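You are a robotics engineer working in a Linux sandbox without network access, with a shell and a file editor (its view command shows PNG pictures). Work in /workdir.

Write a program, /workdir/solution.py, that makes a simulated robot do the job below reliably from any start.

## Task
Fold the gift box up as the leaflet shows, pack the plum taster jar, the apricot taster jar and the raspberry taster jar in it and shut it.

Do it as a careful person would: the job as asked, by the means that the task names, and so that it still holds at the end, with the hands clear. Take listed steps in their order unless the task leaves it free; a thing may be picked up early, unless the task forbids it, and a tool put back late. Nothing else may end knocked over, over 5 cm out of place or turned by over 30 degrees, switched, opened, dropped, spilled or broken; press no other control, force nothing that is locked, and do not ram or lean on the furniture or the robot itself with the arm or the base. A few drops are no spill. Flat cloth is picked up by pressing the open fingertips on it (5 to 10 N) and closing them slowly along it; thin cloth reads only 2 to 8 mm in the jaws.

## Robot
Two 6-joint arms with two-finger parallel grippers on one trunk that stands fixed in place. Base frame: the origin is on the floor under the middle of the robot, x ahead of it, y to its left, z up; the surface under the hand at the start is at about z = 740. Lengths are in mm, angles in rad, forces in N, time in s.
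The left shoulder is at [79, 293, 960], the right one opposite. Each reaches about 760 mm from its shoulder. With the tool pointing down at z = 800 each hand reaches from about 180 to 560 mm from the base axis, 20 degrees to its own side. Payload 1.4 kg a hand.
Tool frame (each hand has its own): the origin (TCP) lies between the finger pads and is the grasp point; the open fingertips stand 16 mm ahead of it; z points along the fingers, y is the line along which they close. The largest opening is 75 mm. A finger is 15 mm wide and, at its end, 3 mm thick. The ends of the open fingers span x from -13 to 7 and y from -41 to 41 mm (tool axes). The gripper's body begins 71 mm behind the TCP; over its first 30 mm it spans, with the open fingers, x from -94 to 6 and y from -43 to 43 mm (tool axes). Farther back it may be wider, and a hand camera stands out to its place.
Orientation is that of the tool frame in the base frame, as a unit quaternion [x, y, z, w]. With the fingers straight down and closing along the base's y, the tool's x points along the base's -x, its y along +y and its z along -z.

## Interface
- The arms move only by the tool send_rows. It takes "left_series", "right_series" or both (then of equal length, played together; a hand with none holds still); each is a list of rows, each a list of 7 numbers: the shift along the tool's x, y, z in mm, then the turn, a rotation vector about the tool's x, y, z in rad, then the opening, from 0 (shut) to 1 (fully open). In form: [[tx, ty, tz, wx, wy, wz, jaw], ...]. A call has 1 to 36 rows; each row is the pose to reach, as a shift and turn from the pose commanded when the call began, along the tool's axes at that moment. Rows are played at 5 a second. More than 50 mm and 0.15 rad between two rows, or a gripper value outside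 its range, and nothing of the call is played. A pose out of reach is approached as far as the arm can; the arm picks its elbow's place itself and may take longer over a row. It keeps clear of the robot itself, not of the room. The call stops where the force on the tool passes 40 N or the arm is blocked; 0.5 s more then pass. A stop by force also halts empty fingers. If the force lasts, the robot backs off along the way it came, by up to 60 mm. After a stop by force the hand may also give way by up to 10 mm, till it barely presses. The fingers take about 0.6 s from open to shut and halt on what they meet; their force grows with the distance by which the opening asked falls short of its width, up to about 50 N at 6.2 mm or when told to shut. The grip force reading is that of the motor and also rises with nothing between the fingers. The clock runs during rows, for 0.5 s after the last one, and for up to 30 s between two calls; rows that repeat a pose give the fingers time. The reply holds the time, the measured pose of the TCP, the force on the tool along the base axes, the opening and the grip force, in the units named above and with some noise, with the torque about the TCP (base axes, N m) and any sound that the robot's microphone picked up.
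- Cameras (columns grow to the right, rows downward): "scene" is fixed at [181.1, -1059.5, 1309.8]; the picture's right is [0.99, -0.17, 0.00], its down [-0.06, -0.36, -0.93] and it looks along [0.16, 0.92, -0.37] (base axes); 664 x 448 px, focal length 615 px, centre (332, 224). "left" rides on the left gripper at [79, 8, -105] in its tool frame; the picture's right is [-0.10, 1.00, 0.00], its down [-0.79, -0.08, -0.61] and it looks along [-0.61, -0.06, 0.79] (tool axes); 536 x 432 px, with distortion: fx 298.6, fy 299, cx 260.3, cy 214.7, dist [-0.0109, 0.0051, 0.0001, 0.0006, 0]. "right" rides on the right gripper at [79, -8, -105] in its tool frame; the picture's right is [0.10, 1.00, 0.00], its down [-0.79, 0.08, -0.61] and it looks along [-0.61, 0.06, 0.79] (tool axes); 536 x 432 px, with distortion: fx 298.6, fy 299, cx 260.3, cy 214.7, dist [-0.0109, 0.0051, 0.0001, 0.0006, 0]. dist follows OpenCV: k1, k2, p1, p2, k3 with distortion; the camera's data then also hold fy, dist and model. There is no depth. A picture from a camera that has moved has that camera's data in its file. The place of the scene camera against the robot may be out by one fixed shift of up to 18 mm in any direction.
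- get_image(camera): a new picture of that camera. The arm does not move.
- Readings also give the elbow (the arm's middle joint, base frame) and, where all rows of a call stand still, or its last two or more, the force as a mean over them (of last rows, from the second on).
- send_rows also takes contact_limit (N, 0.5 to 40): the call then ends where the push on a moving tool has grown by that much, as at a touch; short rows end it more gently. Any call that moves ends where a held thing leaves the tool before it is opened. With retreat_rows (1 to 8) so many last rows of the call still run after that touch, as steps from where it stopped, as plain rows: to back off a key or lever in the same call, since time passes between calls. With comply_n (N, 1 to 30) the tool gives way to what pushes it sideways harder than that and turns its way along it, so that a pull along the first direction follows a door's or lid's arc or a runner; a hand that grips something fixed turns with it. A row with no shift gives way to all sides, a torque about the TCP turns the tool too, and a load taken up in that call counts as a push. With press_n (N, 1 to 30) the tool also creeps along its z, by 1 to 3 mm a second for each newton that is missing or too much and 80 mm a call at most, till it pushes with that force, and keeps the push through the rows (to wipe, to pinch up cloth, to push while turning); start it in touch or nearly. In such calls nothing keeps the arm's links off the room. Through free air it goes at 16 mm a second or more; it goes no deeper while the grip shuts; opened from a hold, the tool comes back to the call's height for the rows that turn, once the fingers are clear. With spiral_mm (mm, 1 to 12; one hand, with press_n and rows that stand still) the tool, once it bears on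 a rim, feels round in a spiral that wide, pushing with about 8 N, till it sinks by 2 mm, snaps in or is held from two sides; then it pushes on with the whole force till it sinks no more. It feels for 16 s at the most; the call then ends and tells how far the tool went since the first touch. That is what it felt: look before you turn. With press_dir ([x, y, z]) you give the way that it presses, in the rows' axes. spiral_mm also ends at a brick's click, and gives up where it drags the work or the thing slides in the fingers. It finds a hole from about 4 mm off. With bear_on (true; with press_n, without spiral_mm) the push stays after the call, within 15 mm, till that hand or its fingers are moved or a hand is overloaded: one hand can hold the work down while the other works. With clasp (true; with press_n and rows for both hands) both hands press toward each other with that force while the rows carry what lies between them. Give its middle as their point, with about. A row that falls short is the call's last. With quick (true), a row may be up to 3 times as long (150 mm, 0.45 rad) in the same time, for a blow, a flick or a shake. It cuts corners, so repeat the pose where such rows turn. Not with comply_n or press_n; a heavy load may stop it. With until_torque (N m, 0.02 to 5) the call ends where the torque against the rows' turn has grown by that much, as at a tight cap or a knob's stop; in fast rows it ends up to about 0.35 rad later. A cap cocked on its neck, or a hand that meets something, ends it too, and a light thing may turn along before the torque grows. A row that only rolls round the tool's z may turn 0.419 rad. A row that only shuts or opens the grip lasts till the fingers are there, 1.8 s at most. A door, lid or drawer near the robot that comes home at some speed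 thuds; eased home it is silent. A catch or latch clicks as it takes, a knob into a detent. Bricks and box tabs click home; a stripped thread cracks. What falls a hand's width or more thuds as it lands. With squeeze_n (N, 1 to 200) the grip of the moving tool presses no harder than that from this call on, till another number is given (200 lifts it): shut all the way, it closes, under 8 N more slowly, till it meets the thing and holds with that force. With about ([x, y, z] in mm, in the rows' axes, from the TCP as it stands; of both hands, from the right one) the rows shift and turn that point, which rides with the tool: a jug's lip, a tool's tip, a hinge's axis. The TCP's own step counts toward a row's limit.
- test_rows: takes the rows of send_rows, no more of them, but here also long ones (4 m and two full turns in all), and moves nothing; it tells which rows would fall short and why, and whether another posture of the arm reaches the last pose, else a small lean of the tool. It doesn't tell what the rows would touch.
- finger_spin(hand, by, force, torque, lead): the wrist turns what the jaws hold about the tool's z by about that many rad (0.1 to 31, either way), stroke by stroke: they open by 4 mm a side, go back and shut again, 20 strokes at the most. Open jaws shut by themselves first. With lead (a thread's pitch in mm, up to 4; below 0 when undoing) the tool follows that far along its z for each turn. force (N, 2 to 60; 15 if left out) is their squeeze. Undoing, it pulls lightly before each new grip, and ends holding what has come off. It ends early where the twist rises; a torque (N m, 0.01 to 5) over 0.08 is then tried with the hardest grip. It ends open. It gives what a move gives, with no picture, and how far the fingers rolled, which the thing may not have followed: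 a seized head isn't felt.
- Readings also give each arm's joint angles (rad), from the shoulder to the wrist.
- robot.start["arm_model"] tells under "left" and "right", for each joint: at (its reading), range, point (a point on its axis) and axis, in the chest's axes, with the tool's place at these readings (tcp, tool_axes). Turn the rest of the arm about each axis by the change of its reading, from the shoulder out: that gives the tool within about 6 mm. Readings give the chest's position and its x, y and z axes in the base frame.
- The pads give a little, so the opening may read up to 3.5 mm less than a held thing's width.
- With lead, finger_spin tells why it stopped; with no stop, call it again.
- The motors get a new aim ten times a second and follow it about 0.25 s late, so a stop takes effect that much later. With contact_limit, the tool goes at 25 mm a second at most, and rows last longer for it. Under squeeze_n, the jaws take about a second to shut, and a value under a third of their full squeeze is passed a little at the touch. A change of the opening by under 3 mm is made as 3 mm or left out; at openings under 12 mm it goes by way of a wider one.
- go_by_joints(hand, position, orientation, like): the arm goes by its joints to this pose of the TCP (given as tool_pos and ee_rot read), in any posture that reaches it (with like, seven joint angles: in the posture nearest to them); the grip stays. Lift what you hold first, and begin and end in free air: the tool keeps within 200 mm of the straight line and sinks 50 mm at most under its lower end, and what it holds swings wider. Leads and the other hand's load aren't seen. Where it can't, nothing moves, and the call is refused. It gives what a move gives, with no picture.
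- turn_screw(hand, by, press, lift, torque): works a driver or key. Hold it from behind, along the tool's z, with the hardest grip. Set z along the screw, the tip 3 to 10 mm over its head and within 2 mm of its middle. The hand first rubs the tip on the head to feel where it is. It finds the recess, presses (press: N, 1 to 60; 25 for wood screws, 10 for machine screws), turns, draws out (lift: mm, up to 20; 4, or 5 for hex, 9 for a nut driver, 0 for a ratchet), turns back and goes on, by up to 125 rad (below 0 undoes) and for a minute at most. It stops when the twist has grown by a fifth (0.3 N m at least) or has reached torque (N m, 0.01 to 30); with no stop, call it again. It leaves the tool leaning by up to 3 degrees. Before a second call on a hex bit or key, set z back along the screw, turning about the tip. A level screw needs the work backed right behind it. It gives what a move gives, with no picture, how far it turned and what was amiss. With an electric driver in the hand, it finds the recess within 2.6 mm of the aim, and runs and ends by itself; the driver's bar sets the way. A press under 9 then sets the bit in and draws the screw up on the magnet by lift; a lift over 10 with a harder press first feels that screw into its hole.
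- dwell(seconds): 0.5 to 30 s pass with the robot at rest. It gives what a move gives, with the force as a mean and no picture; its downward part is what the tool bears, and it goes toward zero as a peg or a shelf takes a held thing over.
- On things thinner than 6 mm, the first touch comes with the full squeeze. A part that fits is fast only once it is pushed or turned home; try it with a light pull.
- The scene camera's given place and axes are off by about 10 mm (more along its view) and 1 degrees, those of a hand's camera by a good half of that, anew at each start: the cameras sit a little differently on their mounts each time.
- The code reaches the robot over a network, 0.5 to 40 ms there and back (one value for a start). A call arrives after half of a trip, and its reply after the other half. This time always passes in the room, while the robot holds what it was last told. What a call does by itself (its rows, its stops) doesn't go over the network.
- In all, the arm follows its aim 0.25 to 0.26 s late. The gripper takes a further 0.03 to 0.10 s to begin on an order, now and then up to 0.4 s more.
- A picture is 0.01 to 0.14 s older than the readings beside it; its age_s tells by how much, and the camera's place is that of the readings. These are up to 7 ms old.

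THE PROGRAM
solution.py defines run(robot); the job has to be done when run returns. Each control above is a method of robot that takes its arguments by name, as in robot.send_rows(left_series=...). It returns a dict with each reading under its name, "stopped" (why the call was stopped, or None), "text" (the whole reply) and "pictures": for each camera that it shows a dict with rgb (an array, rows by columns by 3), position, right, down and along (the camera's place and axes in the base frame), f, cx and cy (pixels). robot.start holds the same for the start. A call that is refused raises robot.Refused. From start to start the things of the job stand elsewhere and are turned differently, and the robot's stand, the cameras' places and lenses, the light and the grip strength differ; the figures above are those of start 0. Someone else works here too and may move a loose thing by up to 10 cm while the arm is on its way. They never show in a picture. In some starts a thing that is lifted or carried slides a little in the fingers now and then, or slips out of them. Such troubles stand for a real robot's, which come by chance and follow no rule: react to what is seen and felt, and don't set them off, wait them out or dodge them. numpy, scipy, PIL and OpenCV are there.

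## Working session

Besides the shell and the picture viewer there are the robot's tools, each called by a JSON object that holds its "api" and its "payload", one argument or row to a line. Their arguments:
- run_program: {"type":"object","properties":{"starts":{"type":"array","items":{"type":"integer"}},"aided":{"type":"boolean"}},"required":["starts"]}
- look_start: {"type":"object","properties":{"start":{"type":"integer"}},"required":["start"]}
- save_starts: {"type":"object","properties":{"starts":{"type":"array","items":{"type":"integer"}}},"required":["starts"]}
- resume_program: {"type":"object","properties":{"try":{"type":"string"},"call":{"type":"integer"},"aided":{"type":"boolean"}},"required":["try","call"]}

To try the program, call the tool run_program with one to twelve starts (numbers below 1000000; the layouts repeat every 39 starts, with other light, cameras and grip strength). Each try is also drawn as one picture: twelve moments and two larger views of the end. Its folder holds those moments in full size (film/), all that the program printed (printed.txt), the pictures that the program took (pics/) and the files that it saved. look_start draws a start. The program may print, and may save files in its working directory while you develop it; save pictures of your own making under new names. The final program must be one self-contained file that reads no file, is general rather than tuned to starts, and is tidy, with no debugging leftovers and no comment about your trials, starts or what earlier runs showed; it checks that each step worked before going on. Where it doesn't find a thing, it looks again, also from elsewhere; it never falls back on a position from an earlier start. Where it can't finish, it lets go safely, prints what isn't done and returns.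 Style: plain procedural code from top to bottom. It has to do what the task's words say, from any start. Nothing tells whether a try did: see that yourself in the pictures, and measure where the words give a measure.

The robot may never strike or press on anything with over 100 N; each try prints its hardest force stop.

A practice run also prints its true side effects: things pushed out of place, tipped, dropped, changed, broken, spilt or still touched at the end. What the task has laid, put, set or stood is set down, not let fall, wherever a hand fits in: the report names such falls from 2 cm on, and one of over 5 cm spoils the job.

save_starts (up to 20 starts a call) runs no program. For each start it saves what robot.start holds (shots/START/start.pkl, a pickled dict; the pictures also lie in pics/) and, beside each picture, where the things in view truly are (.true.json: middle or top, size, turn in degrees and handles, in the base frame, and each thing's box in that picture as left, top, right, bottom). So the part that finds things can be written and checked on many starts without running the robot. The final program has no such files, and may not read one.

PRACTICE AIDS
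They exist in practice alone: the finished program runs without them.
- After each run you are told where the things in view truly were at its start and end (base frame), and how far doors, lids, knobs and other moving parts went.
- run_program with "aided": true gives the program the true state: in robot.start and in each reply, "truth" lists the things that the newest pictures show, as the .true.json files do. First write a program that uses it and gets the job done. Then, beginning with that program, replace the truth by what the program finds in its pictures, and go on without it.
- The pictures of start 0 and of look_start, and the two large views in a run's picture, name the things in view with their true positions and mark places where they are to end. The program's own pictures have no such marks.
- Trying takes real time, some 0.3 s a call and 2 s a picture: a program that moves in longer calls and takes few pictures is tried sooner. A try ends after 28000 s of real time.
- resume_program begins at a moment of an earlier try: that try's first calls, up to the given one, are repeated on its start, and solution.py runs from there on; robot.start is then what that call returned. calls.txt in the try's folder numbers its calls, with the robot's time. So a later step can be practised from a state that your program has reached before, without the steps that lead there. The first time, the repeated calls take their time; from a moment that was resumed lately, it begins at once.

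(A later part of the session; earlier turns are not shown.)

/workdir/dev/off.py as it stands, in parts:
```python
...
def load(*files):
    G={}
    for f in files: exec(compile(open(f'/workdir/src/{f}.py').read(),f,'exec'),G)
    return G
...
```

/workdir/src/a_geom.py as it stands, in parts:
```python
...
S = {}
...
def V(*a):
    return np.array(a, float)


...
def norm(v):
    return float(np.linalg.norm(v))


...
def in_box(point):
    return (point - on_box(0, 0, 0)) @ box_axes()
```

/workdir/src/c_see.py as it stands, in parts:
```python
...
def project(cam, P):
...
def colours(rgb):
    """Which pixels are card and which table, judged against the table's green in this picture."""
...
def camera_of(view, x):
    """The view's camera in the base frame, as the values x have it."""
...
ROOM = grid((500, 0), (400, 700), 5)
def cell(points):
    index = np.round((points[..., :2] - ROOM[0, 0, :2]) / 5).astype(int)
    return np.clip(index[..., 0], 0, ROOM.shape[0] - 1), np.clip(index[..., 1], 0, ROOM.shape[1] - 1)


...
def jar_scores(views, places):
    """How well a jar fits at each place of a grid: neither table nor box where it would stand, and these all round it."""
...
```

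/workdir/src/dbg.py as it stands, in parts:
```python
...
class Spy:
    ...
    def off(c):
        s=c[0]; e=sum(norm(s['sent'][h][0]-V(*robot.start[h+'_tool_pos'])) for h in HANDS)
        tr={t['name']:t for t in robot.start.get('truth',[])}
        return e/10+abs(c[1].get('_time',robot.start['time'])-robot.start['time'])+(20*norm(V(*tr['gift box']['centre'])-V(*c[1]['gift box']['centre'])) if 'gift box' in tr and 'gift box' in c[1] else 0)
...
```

```bash
cd /workdir && cat src/f_lid*
```

```text
# ---------------------------------------------------------------- packing

# The jars' places in the box (x, y), which leave the tuck room behind the front wall, and the fingers' pitch there.
SEATS = {(0, 17): 42, (-38, -22): 30, (38, -22): 30}
SEAT_HEIGHT = GRIP_HEIGHT + 3


def seat_axes(hand, seat):
    return leaning(hand, SEATS[seat], 0, -8 * np.sign(seat[0]) * SIDE[hand])


def way_in(hand, seat):
    return [to(spot(hand, -25, 135, SEAT_HEIGHT + 68), seat_axes(hand, seat), v=40), to(on_box(seat[0], -25, SEAT_HEIGHT + 68), v=40)]


def leave_seat(hand, seat):
    open_jaws(hand, 51); st('open', hand)
    move({hand: [to(on_box(seat[0], seat[1] - 6, SEAT_HEIGHT + 25), v=12), to(on_box(seat[0], -35, 105)),
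                 to(spot(hand, -40, 190, 130), v=45), rest(hand)]})


def pack(hand, jar, others, seat):
    """Takes a jar from the table and sets it down in the box."""
    jar, beside = pick(hand, jar, SEATS[seat]), spot(hand, -25, 185, 0)
    if jar is None:
        return
    lift = carrying_height(jar, beside, others)
    if carry(hand, jar, [to(jar + lift * UP, F=UP), to(beside + lift * UP, seat_axes(hand, seat), v=40), to(beside + (SEAT_HEIGHT + 55) * UP),
                         *way_in(hand, seat), to(on_box(*seat, SEAT_HEIGHT + 42)), *set_down(on_box(*seat, SEAT_HEIGHT))]):
        leave_seat(hand, seat)
    else:
        back_off(hand)


def reseat(jar, seat):
    """Takes a jar that stands in the box and moves it to its seat."""
    hand, P = 'left' if seat[0] < 0 else 'right', on_box(jar[0], jar[1], SEAT_HEIGHT + 2)
    go(hand, to(spot(hand, -40, 190, 130), seat_axes(hand, seat), 54, ZERO, ZERO, v=45), *way_in(hand, seat))
    if grasp(hand, P, seat_axes(hand, seat)):
        move({hand: [to(P + 4 * UP, F=UP), to(on_box(*seat, SEAT_HEIGHT + 6), v=5), *set_down(on_box(*seat, SEAT_HEIGHT))[1:]]}, carrying=True)
        move({hand: [to(F=ZERO)]})
    leave_seat(hand, seat)


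def seated(jars):
    """Which of the jars in the box is at which seat."""
    seats = min(itertools.permutations(SEATS, len(jars)), key=lambda seats: sum(norm(jar[:2] - seat) ** 2 for jar, seat in zip(jars, seats)))
    return dict(zip(seats, jars))


def pack_jars():
    S['packed'], reseats = {}, 0
    for _ in range(10):
        astray = [seat for seat, jar in S['packed'].items() if jar[1] < -26 or norm(jar[:2] - seat) > 18]
        free = [seat for seat in SEATS if seat not in S['packed']]
        if astray and reseats < 3:
            reseats += 1
            views = attempt(reseat, S['packed'][astray[0]], astray[0])
        elif free:
            jars = jars_on_table(len(free))
            go_to_rest()
            if not jars:
                break
            hands = [hand_for(jar) for jar in jars]
            hand = max(HANDS, key=hands.count)
            jars.sort(key=lambda jar: distance(hand, jar) + 1000 * (hand_for(jar) != hand))
            if distance(hand, jars[0]) < 345:
                views = attempt(park, jars[0], jars[1:])
            else:
                views = attempt(pack, hand, jars[0], jars[1:], min(free, key=lambda seat: (seat[1] < 0, seat[0] * SIDE[hand])))
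        else:
            break
        S['packed'] = seated(jars_in_box(views)); st(f"packed {[(k, v[:2]) for k, v in S['packed'].items()]}".replace('array',''))
    return len(S['packed']) == 3


# ---------------------------------------------------------------- the lid

def over_jar(hand, back, z):
    x, y, _ = S['packed'][-38 * SIDE[hand], -22]
    return on_box(x, y - back, z)


def hold_jar(hand):
    go(hand, to(spot(hand, -70, 150, 150), leaning(hand, 22, 18, -90), 0, ZERO, TIP, v=45), to(spot(hand, -50, 45, 120), v=45),
       to(over_jar(hand, 3, 62)), *touch_down(over_jar(hand, 0, 40), 16))


def leave_jar(hand):
    return [to(F=ZERO), to(over_jar(hand, 3, 62)), to(spot(hand, -50, 45, 120), v=35), to(spot(hand, -70, 150, 150), v=45), rest(hand)]


def fold_wing(hand):
    name, s = f'{hand} wing', SIDE[hand]

    def sweep(a, force):
        return to(**face(name, -s * np.interp(a, (50, 110), (126, 121)), 151, np.interp(a, (-10, 20, 80, 130), (-6, 0, 0, -6)), a, force),
                  R=work_axes() @ tool(-s * np.interp(a, (40, 110), (68, 90)), np.interp(a, (40, 100, 170), (0, 13, 30)),
                                       -s * np.interp(a, (40, 110), (55, 45))))

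    P = face(name, -s * 126, 151, -24, fold(name))['P']
    go(hand, to(P + push(hand, -60, 120, 20), sweep(0, 0)['R'], 0, ZERO, TIP, v=45), to(P + push(hand, 0, 60, 10), v=35), to(P),
       *[sweep(a, 2.8) for a in range(-10, 51, 10)]); st('50', hand)
    go(hand, *[sweep(a, 2.8) for a in range(60, 181, 15)], to(n=2)); st('wing', hand)
    go(hand, *[sweep(a, 0) for a in (145, 125, 105, 85, 65)], to(spot(hand, 0, 190, 110), v=35))


def on_tuck(hand, lid, tuck, r, z=1.5):
    angles = S['x'][FOLDS]
    angles[[CREASES.index('lid'), CREASES.index('tuck')]] = lid, tuck
    R, t = folded(angles)['tuck']
    return on_box(*(R @ V(-38 * SIDE[hand], 213.7 + r, z) + t))


def across_lid(hand, pitch, lean):
    """The jaws close at right angles to the lid's creases."""
    return work_axes() @ ry(-pitch) @ tool(-90 * SIDE[hand], 0, -lean * SIDE[hand])


def front_tip(hand, gap):
    return TIP - V(0, SIDE[hand] * gap / 2, 0)


def pinch_tuck(hand):
    """Takes the tuck by its faces and folds it as far as the wrist goes."""
    def grip(lid, tuck, r, **pace):
        return to(on_tuck(hand, lid, tuck, r), across_lid(hand, lid + tuck, 20), **pace)

    lid, tuck = fold('lid'), fold('tuck')
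    go(hand, to(spot(hand, -20, 150, 250), across_lid(hand, lid + tuck, 20), 40, ZERO, TIP, v=45), grip(lid, tuck, 80, v=35), grip(lid, tuck, 24), to())
    go(hand, to(gap=0, n=4), squeeze_n=30); st('pinch', hand)
    if opening(hand) < .8:
        raise Halted
    r = 24 - (at(hand) - S['aim'][hand]['P']) @ across_lid(hand, lid + tuck, 0)[:, 2]
    go(hand, to(F=-4 * UP), *[grip(lid + (2 - lid) * u, tuck + (81 - tuck) * u, r) for u in np.linspace(0, 1, 7)[1:]], to()); st('folded', hand)


def take_fold(hand):
    """The front finger takes the tuck over from the other hand and bends it on; the jaws close on the fold."""
    def bend(tuck, force, gap, z=-1, **pace):
        return to(on_tuck(hand, 3, tuck, 32, z), across_lid(hand, -6, 38), gap, push(hand, .25, 0, -1) * force, front_tip(hand, gap), **pace)

    def tell(tag): st(f"{tag} {S['reply'][hand + '_finger_force']}", hand)
    other = OTHER[hand]
    go(hand, to(spot(hand, 20, 170, 240), across_lid(hand, 0, 38), 46, ZERO, TIP, v=45), bend(80, 0, 46, -40, v=35), bend(80, 0, 46, -8),
       bend(82, 0, 46), bend(88, 5.5, 46), to()); tell('on')
    open_jaws(other, 24)
    go(other, to(S['aim'][other]['P'] - 45 * S['aim'][other]['R'][:, 2], F=ZERO), to(spot(other, -60, 170, 200), v=45), viewpoint(other, 0)); tell('alone')
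    go(hand, bend(104, 5.5, 46, n=3), bend(106, 5.5, 29, n=5), to()); tell('closed')
    force = np.clip(5.5 + .4 * (at(hand) - S['aim'][hand]['P'])[2], 3, 5)
    go(hand, bend(122, force, 29, n=3), to()); tell('v')


def on_lid(hand, angle, gap=29, moment=0, inward=0, radius=79, off=0, pitch=None, **pace):
    """The waypoint of the back finger on the lid at this angle, turning it and pushing toward its hinge."""
    s, c = sincos(angle)
    outward, onward = push(hand, -s, 0, c), push(hand, -c, 0, -s)
    return to(spot(hand, 54, 38, 56.5) + radius * outward - off * onward, across_lid(hand, max(-6, angle - 21) if pitch is None else pitch, 38),
              gap, onward * moment / radius - outward * inward, front_tip(hand, -gap), **pace)


def grip_fold(hand):
    """Where the tuck stays bent by itself, the jaws come down over the fold and close on it."""
    def tell(tag): st(f"{tag} {S['reply'][hand + '_finger_force']}", hand)
    lid, half = fold('lid'), 90 - fold('tuck') / 2
    gap, pitch = min(75, 66 * sincos(half)[0] + 14), max(-6, lid - half)
    there = on_lid(hand, lid, gap, radius=74, off=7, pitch=pitch)
    go(OTHER[hand], viewpoint(OTHER[hand], 0))
    go(hand, to(spot(hand, 0, 170, 240), there['R'], gap, ZERO, TIP, v=45), dict(there, P=there['P'] + 60 * UP, v=35), there, to()); tell('over')
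    go(hand, on_lid(hand, lid, gap - 12, 0, 2.5, 74, 2, pitch, n=3), on_lid(hand, min(lid + 8, 46), 29, 0, 3.5, 76, n=8), to()); tell('v')


def lead_in(hand):
    """Swings the lid down by its fold till the tuck's end is behind the front wall, and presses it shut."""
    def reached():
        p, R = hand_pose(hand)
        y, z = in_box(p + R @ front_tip(hand, -29))[1:] - V(54, 56.5)
        return np.hypot(y, z), np.degrees(np.arctan2(-y, z))

    def tell(tag): st(f"{tag} {S['reply'][hand + '_finger_force']}", hand)

    (radius, angle), moment = reached(), 180
    inward = np.clip(5 + .25 * (radius - 86), 3.5, 5.5); tell(f'r{radius:.0f} in{inward:.1f}')
    for _ in range(14):
        goal = min(angle + 12, 72)
        go(hand, on_lid(hand, goal, 29, moment, inward * np.interp(goal, (20, 65), (1, .45)), v=5), to())
        if reached()[1] > 30:
            loosen([*BOX, FOLD['lid'], FOLD['tuck']], V(5, 5, 2, 8, 12), [*S['x'][BOX], reached()[1], 130])
            hits = fit_box([snap(OTHER[hand])], S['x'], (16, 10, 6, 3, 2)); st(f"look {hits} {S['x'][:3]} {fold('lid'):.0f} {fold('tuck'):.0f}")
        radius, angle = reached(); tell(f'{goal:.0f} {angle:.0f} r{radius:.0f} m{moment:.0f}')
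        if angle < 55 and not 55 < radius < 92:
            raise Halted
        if angle > 68:
            break
        moment = np.clip(moment + 8 * (goal - angle - 2), 100, 300)
        inward = np.clip(inward + .1 * (radius - 78), 3.5, 5.5)
    go(hand, to(spot(hand, -15, 38, 78), across_lid(hand, 15, 38), 55, -3 * UP, front_tip(hand, -55), n=4)); tell('opened')
    go(hand, to(spot(hand, -20, 38, 57), v=5), to(F=-10 * UP), to(n=3)); st('shut', hand)
    go(hand, to(F=ZERO), to(spot(hand, -30, 40, 130)), rest(hand))


def shut_lid(hand):
    if fold('lid') + fold('tuck') < 85:
        pinch_tuck(OTHER[hand])
        take_fold(hand)
    else:
        grip_fold(hand)
    lead_in(hand)


def fold_wing_held(hand):
    hold_jar(OTHER[hand]); st('hold', OTHER[hand])
    fold_wing(hand)
    move({hand: [rest(hand)], OTHER[hand]: leave_jar(OTHER[hand])})


def fold_wings():
    for hand in HANDS[::-1]:
        for least in (80, 76, 72):
            if fold(f'{hand} wing') < least:
                attempt(fold_wing_held, hand, expect={f'{hand} wing': 89, 'lid': 0, 'tuck': 15})
    return min(fold('left wing'), fold('right wing')) > 68


def shut_box():
    for _ in range(3):
        attempt(shut_lid, 'right', expect={'lid': 90, 'tuck': 88})
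        if fold('lid') > 76:
            return True
    return False


# ---------------------------------------------------------------- the job

STEPS = [(find_everything, 'finding the blank'), (clear_the_room, 'finding the three jars and setting them aside'),
         (place_blank, 'placing the blank'), (raise_long_walls, 'raising the front and back walls'), (turn_box, 'turning the box'),
         (fold_ears, 'folding the ears in'), (fold_sides, 'rolling the side walls over'), (pack_jars, 'packing the jars'),
         (fold_wings, "folding the lid's wings"), (shut_box, 'shutting the lid')]


def run(robot):
    wake(robot)
    left_to_do = list(STEPS)
    try:
        while left_to_do:
            st(f'=== {left_to_do[0][0].__name__}')
            if not left_to_do[0][0]():
                break
            del left_to_do[0]
    except Lost:
        print('The box is out of sight.')
        go_to_rest()
    except robot.Refused as refusal:
        print('A move was refused:', refusal)
        withdraw()
    print('Not done: ' + ', '.join(name for _, name in left_to_do) if left_to_do else 'The box is folded, packed and shut.')
```

```bash
cd /workdir && ls runs 2>/dev/null | tail -3; ls -d *081* */081* 2>/dev/null | head -20; cat pr.sh state.sh mk2; cat src/dbg.py; cat dev/off.py
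```

```text
081_start61
081_start64
081_start68
runs/081_start40
runs/081_start41
runs/081_start42
runs/081_start44
runs/081_start46
runs/081_start50
runs/081_start52
runs/081_start56
runs/081_start58
runs/081_start61
runs/081_start64
runs/081_start68
#!/bin/bash
# pr.sh RUN_startN [a,b] [grep regex]
d=$(ls -d /workdir/runs/$1 /workdir/runs/$1_* 2>/dev/null | head -1)
grep -hE "${3:-.}" $d/printed.txt | grep -v '^ *$' | cut -c1-${W:-200} | sed -n "${2:-1,300}p"
#!/bin/bash
# dev only: inline states: state.sh RUN CALL [RUN CALL ...]
python3 - "$@" <<'P'
import sys,pickle,base64,zlib,os,glob
out=[]
for run,call in zip(sys.argv[1::2],sys.argv[2::2]):
    d=(glob.glob(f'/workdir/runs/{run}')+glob.glob(f'/workdir/runs/{run}_*'))[0]
    out.append(base64.b64encode(pickle.load(open(d+'/states.pkl','rb'))[int(call)]))
open('/workdir/src/sta.py','w').write("STATE=%r\n"%out)
P
#!/bin/bash
cd /workdir; cat src/a_geom.py src/b_move.py src/c_see.py src/d_prep.py src/d_fold.py src/e_side.py src/f_lid.py $(for f in "$@"; do echo src/$f.py; done) > solution.py; python3 -m py_compile solution.py


# ---- dev only
import pickle, json, base64, zlib, time, traceback
np.set_printoptions(precision=1,suppress=True,linewidth=200)
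T={}; LOG=[]; LIVE=[]; N=[0]; STATES={}; QUIET=[1]; CHEAT=[0]; STAGE=[0]
TN={'front':'front wall','back':'back wall','lid':'lid','tuck':'tuck flap'}
for _s in ('left ','right '): TN.update({_s+'front ear':_s+'front ear',_s+'back ear':_s+'back ear',_s+'wing':_s+'lid wing',_s+'outer':_s+'outer wall',_s+'top':_s+'wall top',_s+'inner':_s+'inner wall'})
class Spy:
    def __init__(s,r): s.r=r; s.start=r.start; s.Refused=r.Refused; s.note(r.start)
    def note(s,r):
        if r.get('truth'):
            LIVE[:]=[t['name'] for t in r['truth']]
            for t in r['truth']: T[t['name']]=t; SEEN.add(t['name'])
        return r
    def __getattr__(s,k):
        def f(**a):
            N[0]+=1; return s.note(getattr(s.r,k)(**a))
        return f
SEEN=set()
def mark():
    if 'dry' not in S and 'aim' in S: STATES[N[0]]=zlib.compress(pickle.dumps(({k:v for k,v in S.items() if k not in('robot','reply')},dict(T,_time=S['reply']['time']),N[0],STAGE[0])))
def tang(n): return T.get('gift box '+TN[n],{}).get('now',0)
def tpose(): b=T['gift box']; return V(*b['centre'][:2],b['yaw'])
def tjars(): return {k[0]:V(*t['centre'][:2],TABLE) for k,t in T.items() if 'jar' in k and 'foot_top_z' in t}
def short(n): return ''.join(w[0] for w in n.split()) if ' ' in n else n
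SHOWN={}; PEEK=[]; PEEK0=[]
def side_cam():
    go('left', to(spot('left', -10, 190, 110), rz(-80) @ tool(0, 30), 75, ZERO, TIP, v=45), to()); PEEK[:]=['left']
def st(tag='',h=None):
    if 'dry' in S:
        if tag[:3] in ('===','goa','dra') and not h: print(tag)
        return
    if tag[:3]=='===': STAGE[0]=[f.__name__ for f,_ in STEPS].index(tag[4:]); mark(); tag+=f" t={S['reply']['time']:.0f} real={time.time()-T0:.0f}"
    if PEEK and h and tag[:4]!='   !':
        for c in PEEK: _snap(c)
    s=f"#{N[0]} {tag}"
    if h:
        d=S['aim'][h]
        s+=f" {h[0]} tip{np.round(in_box(at(h))).astype(int)} err{np.round((at(h)-d['P'])@box_axes()).astype(int)} op{opening(h):.0f}"
    if 'gift box' in T:
        now={'box':f"{tpose()}",'tilt':f"{T['gift box']['tilt']}"}
        now.update({short(n):f"{tang(n):.0f}" for n in CREASES})
        now.update({k[0]+'jar':f"{np.array(t['centre']).astype(int)}"+(f"t{t['tilt']}" if t['tilt'] else '') for k,t in T.items() if 'jar' in k and 'foot_top_z' in t})
            o=SHOWN.get(k,'0')
            if v!=o and not (k not in('box','tilt') and 'jar' not in k and abs(float(v)-float(o))<2): s+=f" {k}={v}"; SHOWN[k]=v
    if S['reply'].get('stopped'): s+=' STOP '+S['reply']['stopped'][11:80]
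    for k in S['reply']:
        if 'out of reach' in k: s+=' SHORT '+k[:5]+str(S['reply'][k])[:80]
        if 'sound' in k or 'heard' in k: s+=f" SOUND {S['reply'][k]}"
    print(re.sub(r'\[ ','[',re.sub(r'\.? +',' ',s)).replace('.]',']'))
def overlay(view,x=None):
    x=S['x'] if x is None else x
    im=np.clip(view['rgb'][...,::-1]*1.4,0,255).astype(np.uint8); cam=camera_on_box(view,x)
    for n,(R,t) in folded(x[FOLDS]).items():
        P=(RIMS[n][0]+1.5*UP)@R.T+t
        for u in project(cam,P[(P-cam['C'])@cam['R'][:,2]>20]): cv2.circle(im,tuple(np.round(u*4).astype(int).tolist()),3,(0,0,255),-1,cv2.LINE_AA,2)
    return im
def slim(v): return {k:v[k] for k in ('camera','rgb','lens','q') if k in v}
def entry(kind,views,**k):
    return dict(k,kind=kind,n=N[0],views=[slim(v) for v in views],S=pickle.loads(pickle.dumps({k:v for k,v in S.items() if k in('x','cov','near','far')})),truth={n:dict(t) for n,t in T.items()},live=set(SEEN))
_pf=pictures_from
def pictures_from(w):
    SEEN.clear(); return _pf(w)
_fb=find_box
def find_box(views,expected):
    e=entry('box',views,expected=dict(expected)); hits=_fb(views,expected); e['after']=S['x'].copy(); LOG.append(e)
    if 'gift box' not in T: st(f"seen {hits} {S['x'][:3]} "+' '.join(f"{short(n)}~{fold(n):.0f}" for n in expected)); return hits
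    d=S['x'][:3]-tpose(); d[2]=wrap(d[2])
    bad={n:fold(n)-tang(n) for n in CREASES if 'gift box '+TN[n] in SEEN and abs(fold(n)-tang(n))>=3}
    gross=norm(d[:2])>6 or abs(d[2])>2.5 or any(abs(v)>8 and n in expected for n,v in bad.items())
    st(f"seen {hits} de{d} "+' '.join(f"{short(n)}{v:+.0f}" for n,v in bad.items())+(' GROSS' if gross else '')+' |')
    if gross and CHEAT[0] and len(LOG)>2:
        loosen(BOX,V(2,2,.7),tpose())
        for n in bad: loosen(FOLD[n],2,tang(n))
    return hits
_fj=find_jars
def find_jars(views):
    J=_fj(views); LOG.append(entry('jars',views[-1])); tj=tjars()
    st('jars '+' '.join(f"{j[:2]}"+(f"e{min(norm(j-t) for t in tj.values()):.0f}" if tj else '') for j in J)); return J
_fn=find_jar_near
def find_jar_near(view,place):
    LOG.append(entry('near',[view],place=place)); return _fn(view,place)
_move=move
def move(plans,**k):
    mark(); ok=_move(plans,**k)
    if not ok: st('   !',list(plans)[0])
    return ok
_att=attempt
def attempt(action,*args,**k):
    st('> '+' '.join(a.__name__ if callable(a) else a[0] if isinstance(a,str) else '' for a in (action,*args)).replace('with_box_held ','')); return _att(action,*args,**k)
_wd=withdraw
def withdraw(): st('HALT'); _wd()
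_snap=snap
def snap(c): mark(); return _snap(c)
def save():
    pickle.dump(LOG,open('log.pkl','wb')); mark(); pickle.dump(STATES,open('states.pkl','wb'))
T0=time.time(); job=run
def run(robot):
    try: job(Spy(robot))
    finally:
        if 'dry' not in S:
            st(f'end real={time.time()-T0:.0f}'); save()
            if QUIET[0]: print(' '*3200)
def wake4(robot):
    def off(c):
        s=c[0]; e=sum(norm(s['sent'][h][0]-V(*robot.start[h+'_tool_pos'])) for h in HANDS)
        tr={t['name']:t for t in robot.start.get('truth',[])}
        return e/10+abs(c[1].get('_time',robot.start['time'])-robot.start['time'])+(20*norm(V(*tr['gift box']['centre'])-V(*c[1]['gift box']['centre'])) if 'gift box' in tr and 'gift box' in c[1] else 0)
    s,t,N[0],STAGE[0]=min((pickle.loads(zlib.decompress(base64.b64decode(x))) for x in STATE),key=off); t.pop('_time',0)
    S.update(s,robot=robot,reply=robot.start); S.setdefault('adrift',False); T.update(t)
def go_on(first):
    for step,_ in STEPS[first:]:
        st(f'=== {step.__name__}')
        if not step(): print('Not done',step.__name__); return
    print('The box is folded, packed and shut.')
"""offline helpers: load src + shots"""
import numpy as np,pickle,json,cv2,sys,time,glob
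def load(*files):
    G={}
    for f in files: exec(compile(open(f'/workdir/src/{f}.py').read(),f,'exec'),G)
    return G
def shot(s):
    st=pickle.load(open(f'/workdir/shots/{s}/start.pkl','rb')); T={}
    for c in ['scene','left','right']:
        for t in json.load(open(f'/workdir/shots/{s}/pics/000_{c}.true.json'))['things']: T[t['name']]=t
    return st,T
class Still:
    def __init__(s,st): s.start=st
np.set_printoptions(precision=1,suppress=True,linewidth=200)
```

```bash
cd /workdir && ./pr.sh 081_start50 1,400 'jar|===|park|pack' | cut -c1-170 | head -70; cat > /tmp/j.py <<'E'
exec(open('dev/off.py').read())
import zlib
G=load('a_geom','b_move','c_see','d_prep')
L=pickle.load(open('runs/081_start50/log.pkl','rb'))
print([(i,e['kind'],e['n']) for i,e in enumerate(L) if e['kind']=='jars'])
E
python3 /tmp/j.py
```

```text
#0 === find_everything t=0 real=0 box=[385 103 63] pjar=[352 360 758] ajar=[446 369 758] rjar=[352 -202 758]
#10 === clear_the_room t=8 real=12
#14 jars [440 375]e8 [350 -205]e4 [350 365]e5
#17 jar [349 366 740] [350 365 740]
#19 picked l tip[217 150 32] err[-1 3 -3] op42 pjar=[351 361 759]
#20 carried l tip[372 220 35] err[0 1 2] op42 pjar=[360 531 759]
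#27 jars [440 375]e8 [350 -205]e4 pjar=[360 531 758]
#31 jars [440 375]e8 [350 -200]e3 [355 535]e6
#34 jar [349 -202 740] [350 -200 740]
#36 picked r tip[-294 -102 32] err[-2 2 -3] op42 rjar=[352 -202 759]
#37 carried r tip[-457 -260 33] err[-1 1 0] op42 rjar=[420 -423 759]t1
#44 jars [420 -425]e2 [440 375]e8 rjar=[420 -423 758]
#48 jars [420 -425]e2 [440 375]e8 [355 535]e6
#51 jar [447 377 740] [440 375 740]
#54 carried l tip[308 89 34] err[-1 2 1] op42 ajar=[443 413 758]
#61 jars [440 415]e4 [420 -425]e2 [370 545]e17
#62 === place_blank t=68 real=81
#103 === raise_long_walls t=149 real=184
#179 === turn_box t=317 real=380
#188 === fold_ears t=341 real=407
#241 === fold_sides t=470 real=556
#315 === pack_jars t=643 real=780
#319 jars [440 415]e4 [420 -425]e2 [600 -615]e263
#320 > pack r 
#322 jar [424 -427 740] [420 -425 740]
#324 picked r tip[433 -31 34] err[0 0 -1] op42 rjar=[420 -424 759]
#325 carried r tip[-1 17 36] err[-1 0 0] op42 rjar=[448 8 762]t1
#327 open r tip[1 16 35] err[1 -1 -1] op51 rjar=[449 8 761]
#333 packed [((0, 17), ([-3., 14]))]
#337 jars [440 420]e8 [535 -615]e629 [600 -615]e641
#338 > pack l 
#340 jar [437 421 740] [440 420 740]
#342 picked l tip[-411 24 36] err[0 2 1] op42 ajar=[443 413 759]
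#343 carried l tip[-40 -21 41] err[-2 1 5] op42 ajar=[410 42 763]t4
#345 open l tip[-40 -21 41] err[-2 1 5] op51 ajar=[410 40 761]
#350 seen 798 de[-2.8 2.4 0.7] | ajar=[409 42 761]
#351 packed [((0, 17), ([-3., 13])), ((-38, -22), ([-37., -22]))]
#355 jars [535 -615]e629 [600 -615]e641
#356 > pack r 
#358 jar None [535 -615 740]
#365 packed [((0, 17), ([-3., 14])), ((-38, -22), ([-37., -22]))]
#369 jars [535 -615]e629 [600 -615]e641
#370 > pack r 
#372 jar None [535 -615 740]
#379 packed [((0, 17), ([-3., 14])), ((-38, -22), ([-37., -22]))]
#383 jars [535 -615]e629 [600 -615]e641
#384 > pack r 
#386 jar None [535 -615 740]
#393 packed [((0, 17), ([-3., 14])), ((-38, -22), ([-36., -22]))]
#397 jars [600 -615]e641 [535 -615]e629
#398 > pack r 
#400 jar None [600 -615 740]
#407 packed [((0, 17), ([-3., 14])), ((-38, -22), ([-36., -22]))]
#411 jars [535 -615]e629 [600 -615]e641
#412 > pack r 
#414 jar None [535 -615 740]
#421 packed [((0, 17), ([-3., 14])), ((-38, -22), ([-37., -22]))]
#425 jars [535 -615]e629 [600 -615]e641
#426 > pack r 
#428 jar None [535 -615 740]
#435 packed [((0, 17), ([-3., 14])), ((-38, -22), ([-37., -22]))]
#439 jars [535 -615]e629 [600 -615]e641
#440 > pack r 
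#442 jar None [535 -615 740]
#449 packed [((0, 17), ([-3., 14])), ((-38, -22), ([-37., -22]))]
#453 jars [535 -615]e629 [600 -615]e641
#454 > pack r 
#456 jar None [535 -615 740]
#463 packed [((0, 17), ([-3., 14])), ((-38, -22), ([-37., -22]))]
Not done: packing the jars, folding the lid's wings, shutting the lid
[(1, 'jars', 14), (3, 'jars', 27), (4, 'jars', 31), (6, 'jars', 44), (7, 'jars', 48), (9, 'jars', 61), (32, 'jars', 319), (35, 'jars', 337), (38, 'jars', 355), (41, 'jars', 369), (44, 'jars', 383), (47, 'jars', 397), (50, 'jars', 411), (53, 'jars', 425), (56, 'jars', 439), (59, 'jars', 453)]
```

```bash
cd /workdir && cat > /tmp/j.py <<'E'
exec(open('dev/off.py').read())
import zlib
G=load('a_geom','b_move','c_see','d_prep')
globals().update(G)
L=pickle.load(open('runs/081_start50/log.pkl','rb'))
ST=pickle.load(open('runs/081_start50/states.pkl','rb'))
e=L[38]
s=pickle.loads(zlib.decompress(ST[max(k for k in ST if k<=e['n'])]))[0]
S.update(s); S.update(e['S'])
views=[dict(v,**colours(v['rgb'])) for v in e['views']]
ims=[]
for v in views:
    sc=jar_scores([v],ROOM)
    print(v['camera'],[round(float(sc[tuple(slice(i-2,i+3) for i in cell(V(*p)))].max()),2) for p in ((360,531,0),(535,-615,0),(600,-615,0))])
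    im=v['rgb'][...,::-1].copy()
    for p in ((360,531,758),(535,-615,758),(600,-615,758)):
        u=project(camera_of(v,S['x']),V(*p)); cv2.circle(im,tuple(int(a) for a in u),22,(0,0,255),1)
    ims.append(cv2.copyMakeBorder(im,0,448-im.shape[0],0,0,0))
cv2.imwrite('/tmp/a.jpg',np.hstack(ims))
E
python3 /tmp/j.py
```

```text
scene [0.0, 0.32, 0.3]
left [0.2, 0.0, 0.0]
right [0.0, 0.14, 0.14]
```

View /tmp/a.jpg

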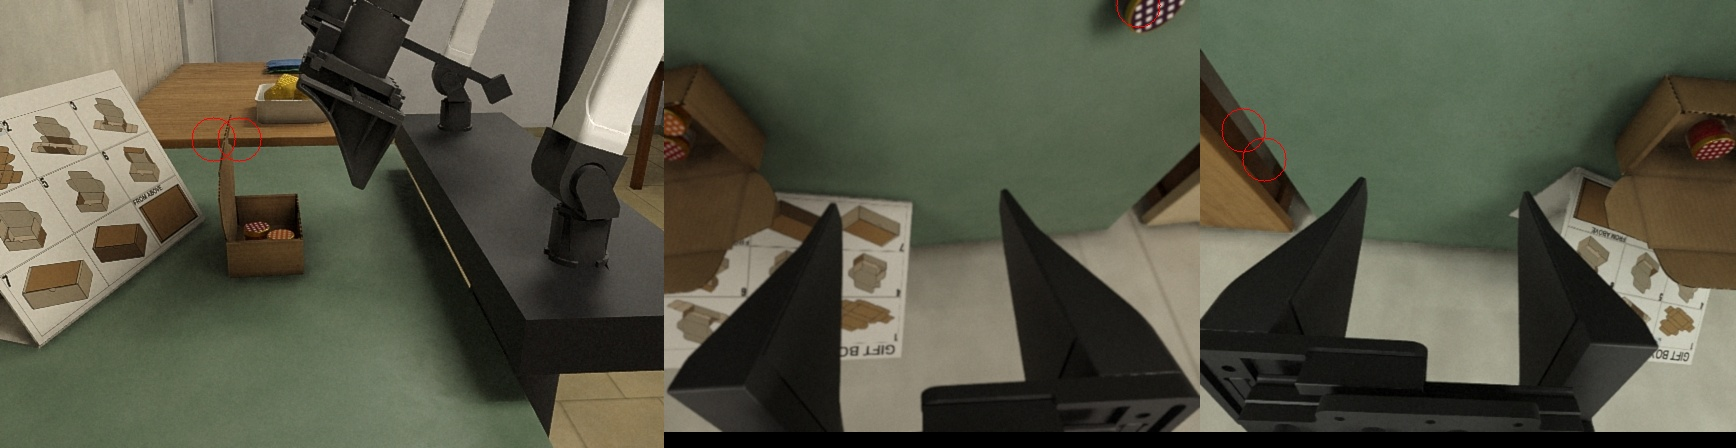

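```bash
cd /workdir && cat > /tmp/j2.py <<'E'
exec(open('dev/off.py').read())
import zlib,os
from multiprocessing import Pool
G=load('a_geom','b_move','c_see','d_prep')
globals().update(G)
def one(d):
    out=[]
    try:
        L=pickle.load(open(d+'/log.pkl','rb')); ST=pickle.load(open(d+'/states.pkl','rb'))
    except Exception as ex: return out
    for e in L:
        if e['kind']!='jars': continue
        s=pickle.loads(zlib.decompress(ST[max(k for k in ST if k<=e['n'])]))[0]
        S.update(s); S.update(e['S'])
        views=[dict(v,**colours(v['rgb'])) for v in e['views']]
        sc=jar_scores(views,ROOM)
        possible = (np.abs(in_box(ROOM)) > V(120, 76, 1)).any(2) & (ROOM[..., 0] > S['near'] + 10) & (S['room'] > 15)
        sc=sc*possible
        tj=[V(*t['centre'][:2],740) for k,t in e['truth'].items() if 'jar' in k and 'foot_top_z' in t]
        ys=ROOM[0,:,1][S['free'].mean(0)>.08]
        for _ in range(5):
            if sc.max()<.2: break
            p=ROOM.reshape(-1,3)[sc.argmax()]
            out.append((d[5:],e['n'],p[0],p[1],float(sc.max()),min(norm(p-t) for t in tj),ys.min(),ys.max(),int(S['free'][cell(p)])))
            sc=sc*(np.linalg.norm(ROOM-p,axis=2)>60)
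    return out
if __name__=='__main__':
    R=sum(Pool(os.cpu_count()).map(one,sorted(glob.glob('runs/079_*')+glob.glob('runs/08[01]_*'))),[])
    pickle.dump(R,open('/tmp/jr.pkl','wb'))
    t=[r for r in R if r[5]<35]; f=[r for r in R if r[5]>=35]
    print(len(t),len(f),np.percentile([r[4] for r in t],[0,1,5,10,25,50,90])*100)
    print('true y range',min(r[3] for r in t),max(r[3] for r in t),'x',min(r[2] for r in t),max(r[2] for r in t),'not free',sum(1-r[8] for r in t))
    print('green y',sorted(set((r[6],r[7]) for r in R)))
    seen=set()
    for r in f:
        k=(r[0],round(r[2]/50),round(r[3]/50))
        if k not in seen: seen.add(k); print(r[0],r[1],r[2],r[3],round(r[4],2),round(r[5]),r[6:])
E
nproc; time python3 /tmp/j2.py | sed 's/np.float64//g'
```

```text
2
711 162 [ 20.7  25.1  49.5  53.7  58.7  90.3 113. ]
true y range -500.0 545.0 x 250.0 645.0 not free 2
green y [((-700.0), (600.0)), ((-700.0), (605.0)), ((-700.0), (610.0)), ((-700.0), (620.0)), ((-700.0), (650.0)), ((-700.0), (655.0)), ((-700.0), (660.0)), ((-700.0), (700.0)), ((-655.0), (700.0)), ((-620.0), (700.0)), ((-615.0), (700.0)), ((-610.0), (700.0)), ((-570.0), (700.0)), ((-565.0), (700.0)), ((-560.0), (700.0))]
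079_start18 14 740.0 -330.0 0.28 342 ((-700.0), (605.0), 1)
079_start21 14 605.0 -695.0 0.22 463 ((-700.0), (700.0), 1)
079_start23 14 830.0 -670.0 0.21 541 ((-700.0), (700.0), 1)
079_start23 27 825.0 -670.0 0.22 538 ((-700.0), (700.0), 1)
079_start23 27 760.0 -665.0 0.21 496 ((-700.0), (700.0), 1)
079_start23 40 715.0 -665.0 0.21 325 ((-700.0), (700.0), 1)
079_start25 14 700.0 -610.0 0.22 462 ((-610.0), (700.0), 1)
079_start25 14 565.0 -610.0 0.22 406 ((-610.0), (700.0), 1)
079_start25 40 665.0 -610.0 0.22 278 ((-610.0), (700.0), 1)
079_start25 40 595.0 -610.0 0.22 230 ((-610.0), (700.0), 1)
079_start25 277 675.0 -665.0 0.21 323 ((-610.0), (700.0), 0)
079_start27 14 325.0 440.0 0.32 56 ((-565.0), (700.0), 1)
079_start27 14 320.0 565.0 0.22 69 ((-565.0), (700.0), 1)
079_start28 27 330.0 405.0 0.27 55 ((-610.0), (700.0), 1)
079_start30 14 675.0 -615.0 0.24 410 ((-610.0), (700.0), 0)
079_start30 14 500.0 -615.0 0.23 318 ((-610.0), (700.0), 0)
079_start30 287 655.0 -615.0 0.45 320 ((-610.0), (700.0), 0)
079_start30 305 590.0 -615.0 0.22 270 ((-610.0), (700.0), 0)
079_start30 323 570.0 -615.0 0.22 256 ((-610.0), (700.0), 0)
080_start0 14 295.0 325.0 0.23 64 ((-610.0), (700.0), 1)
080_start27 14 325.0 440.0 0.32 56 ((-565.0), (700.0), 1)
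080_start27 14 320.0 565.0 0.23 69 ((-565.0), (700.0), 1)
080_start31 14 270.0 310.0 0.28 70 ((-560.0), (700.0), 1)
080_start34 319 695.0 -65.0 0.23 438 ((-615.0), (700.0), 1)
080_start35 27 705.0 -325.0 0.23 303 ((-700.0), (660.0), 0)
080_start35 311 730.0 650.0 0.2 301 ((-700.0), (660.0), 1)
080_start37 14 300.0 270.0 0.27 71 ((-610.0), (700.0), 1)
081_start46 14 670.0 -605.0 0.24 448 ((-610.0), (700.0), 1)
081_start46 14 450.0 -610.0 0.23 403 ((-610.0), (700.0), 1)
081_start46 40 700.0 -605.0 0.23 293 ((-610.0), (700.0), 1)
081_start46 326 795.0 -620.0 0.4 380 ((-610.0), (700.0), 0)
081_start50 14 670.0 -610.0 0.24 517 ((-620.0), (700.0), 1)
081_start50 14 555.0 -615.0 0.24 460 ((-620.0), (700.0), 1)
081_start50 31 510.0 -615.0 0.22 442 ((-620.0), (700.0), 1)
081_start50 31 580.0 -145.0 0.22 235 ((-620.0), (700.0), 1)
081_start50 44 675.0 -610.0 0.25 316 ((-620.0), (700.0), 1)
081_start50 319 600.0 -615.0 0.45 263 ((-620.0), (700.0), 1)
081_start50 319 545.0 -675.0 0.25 281 ((-620.0), (700.0), 0)
real	0m12.733s
user	0m21.286s
sys	0m2.321s
```

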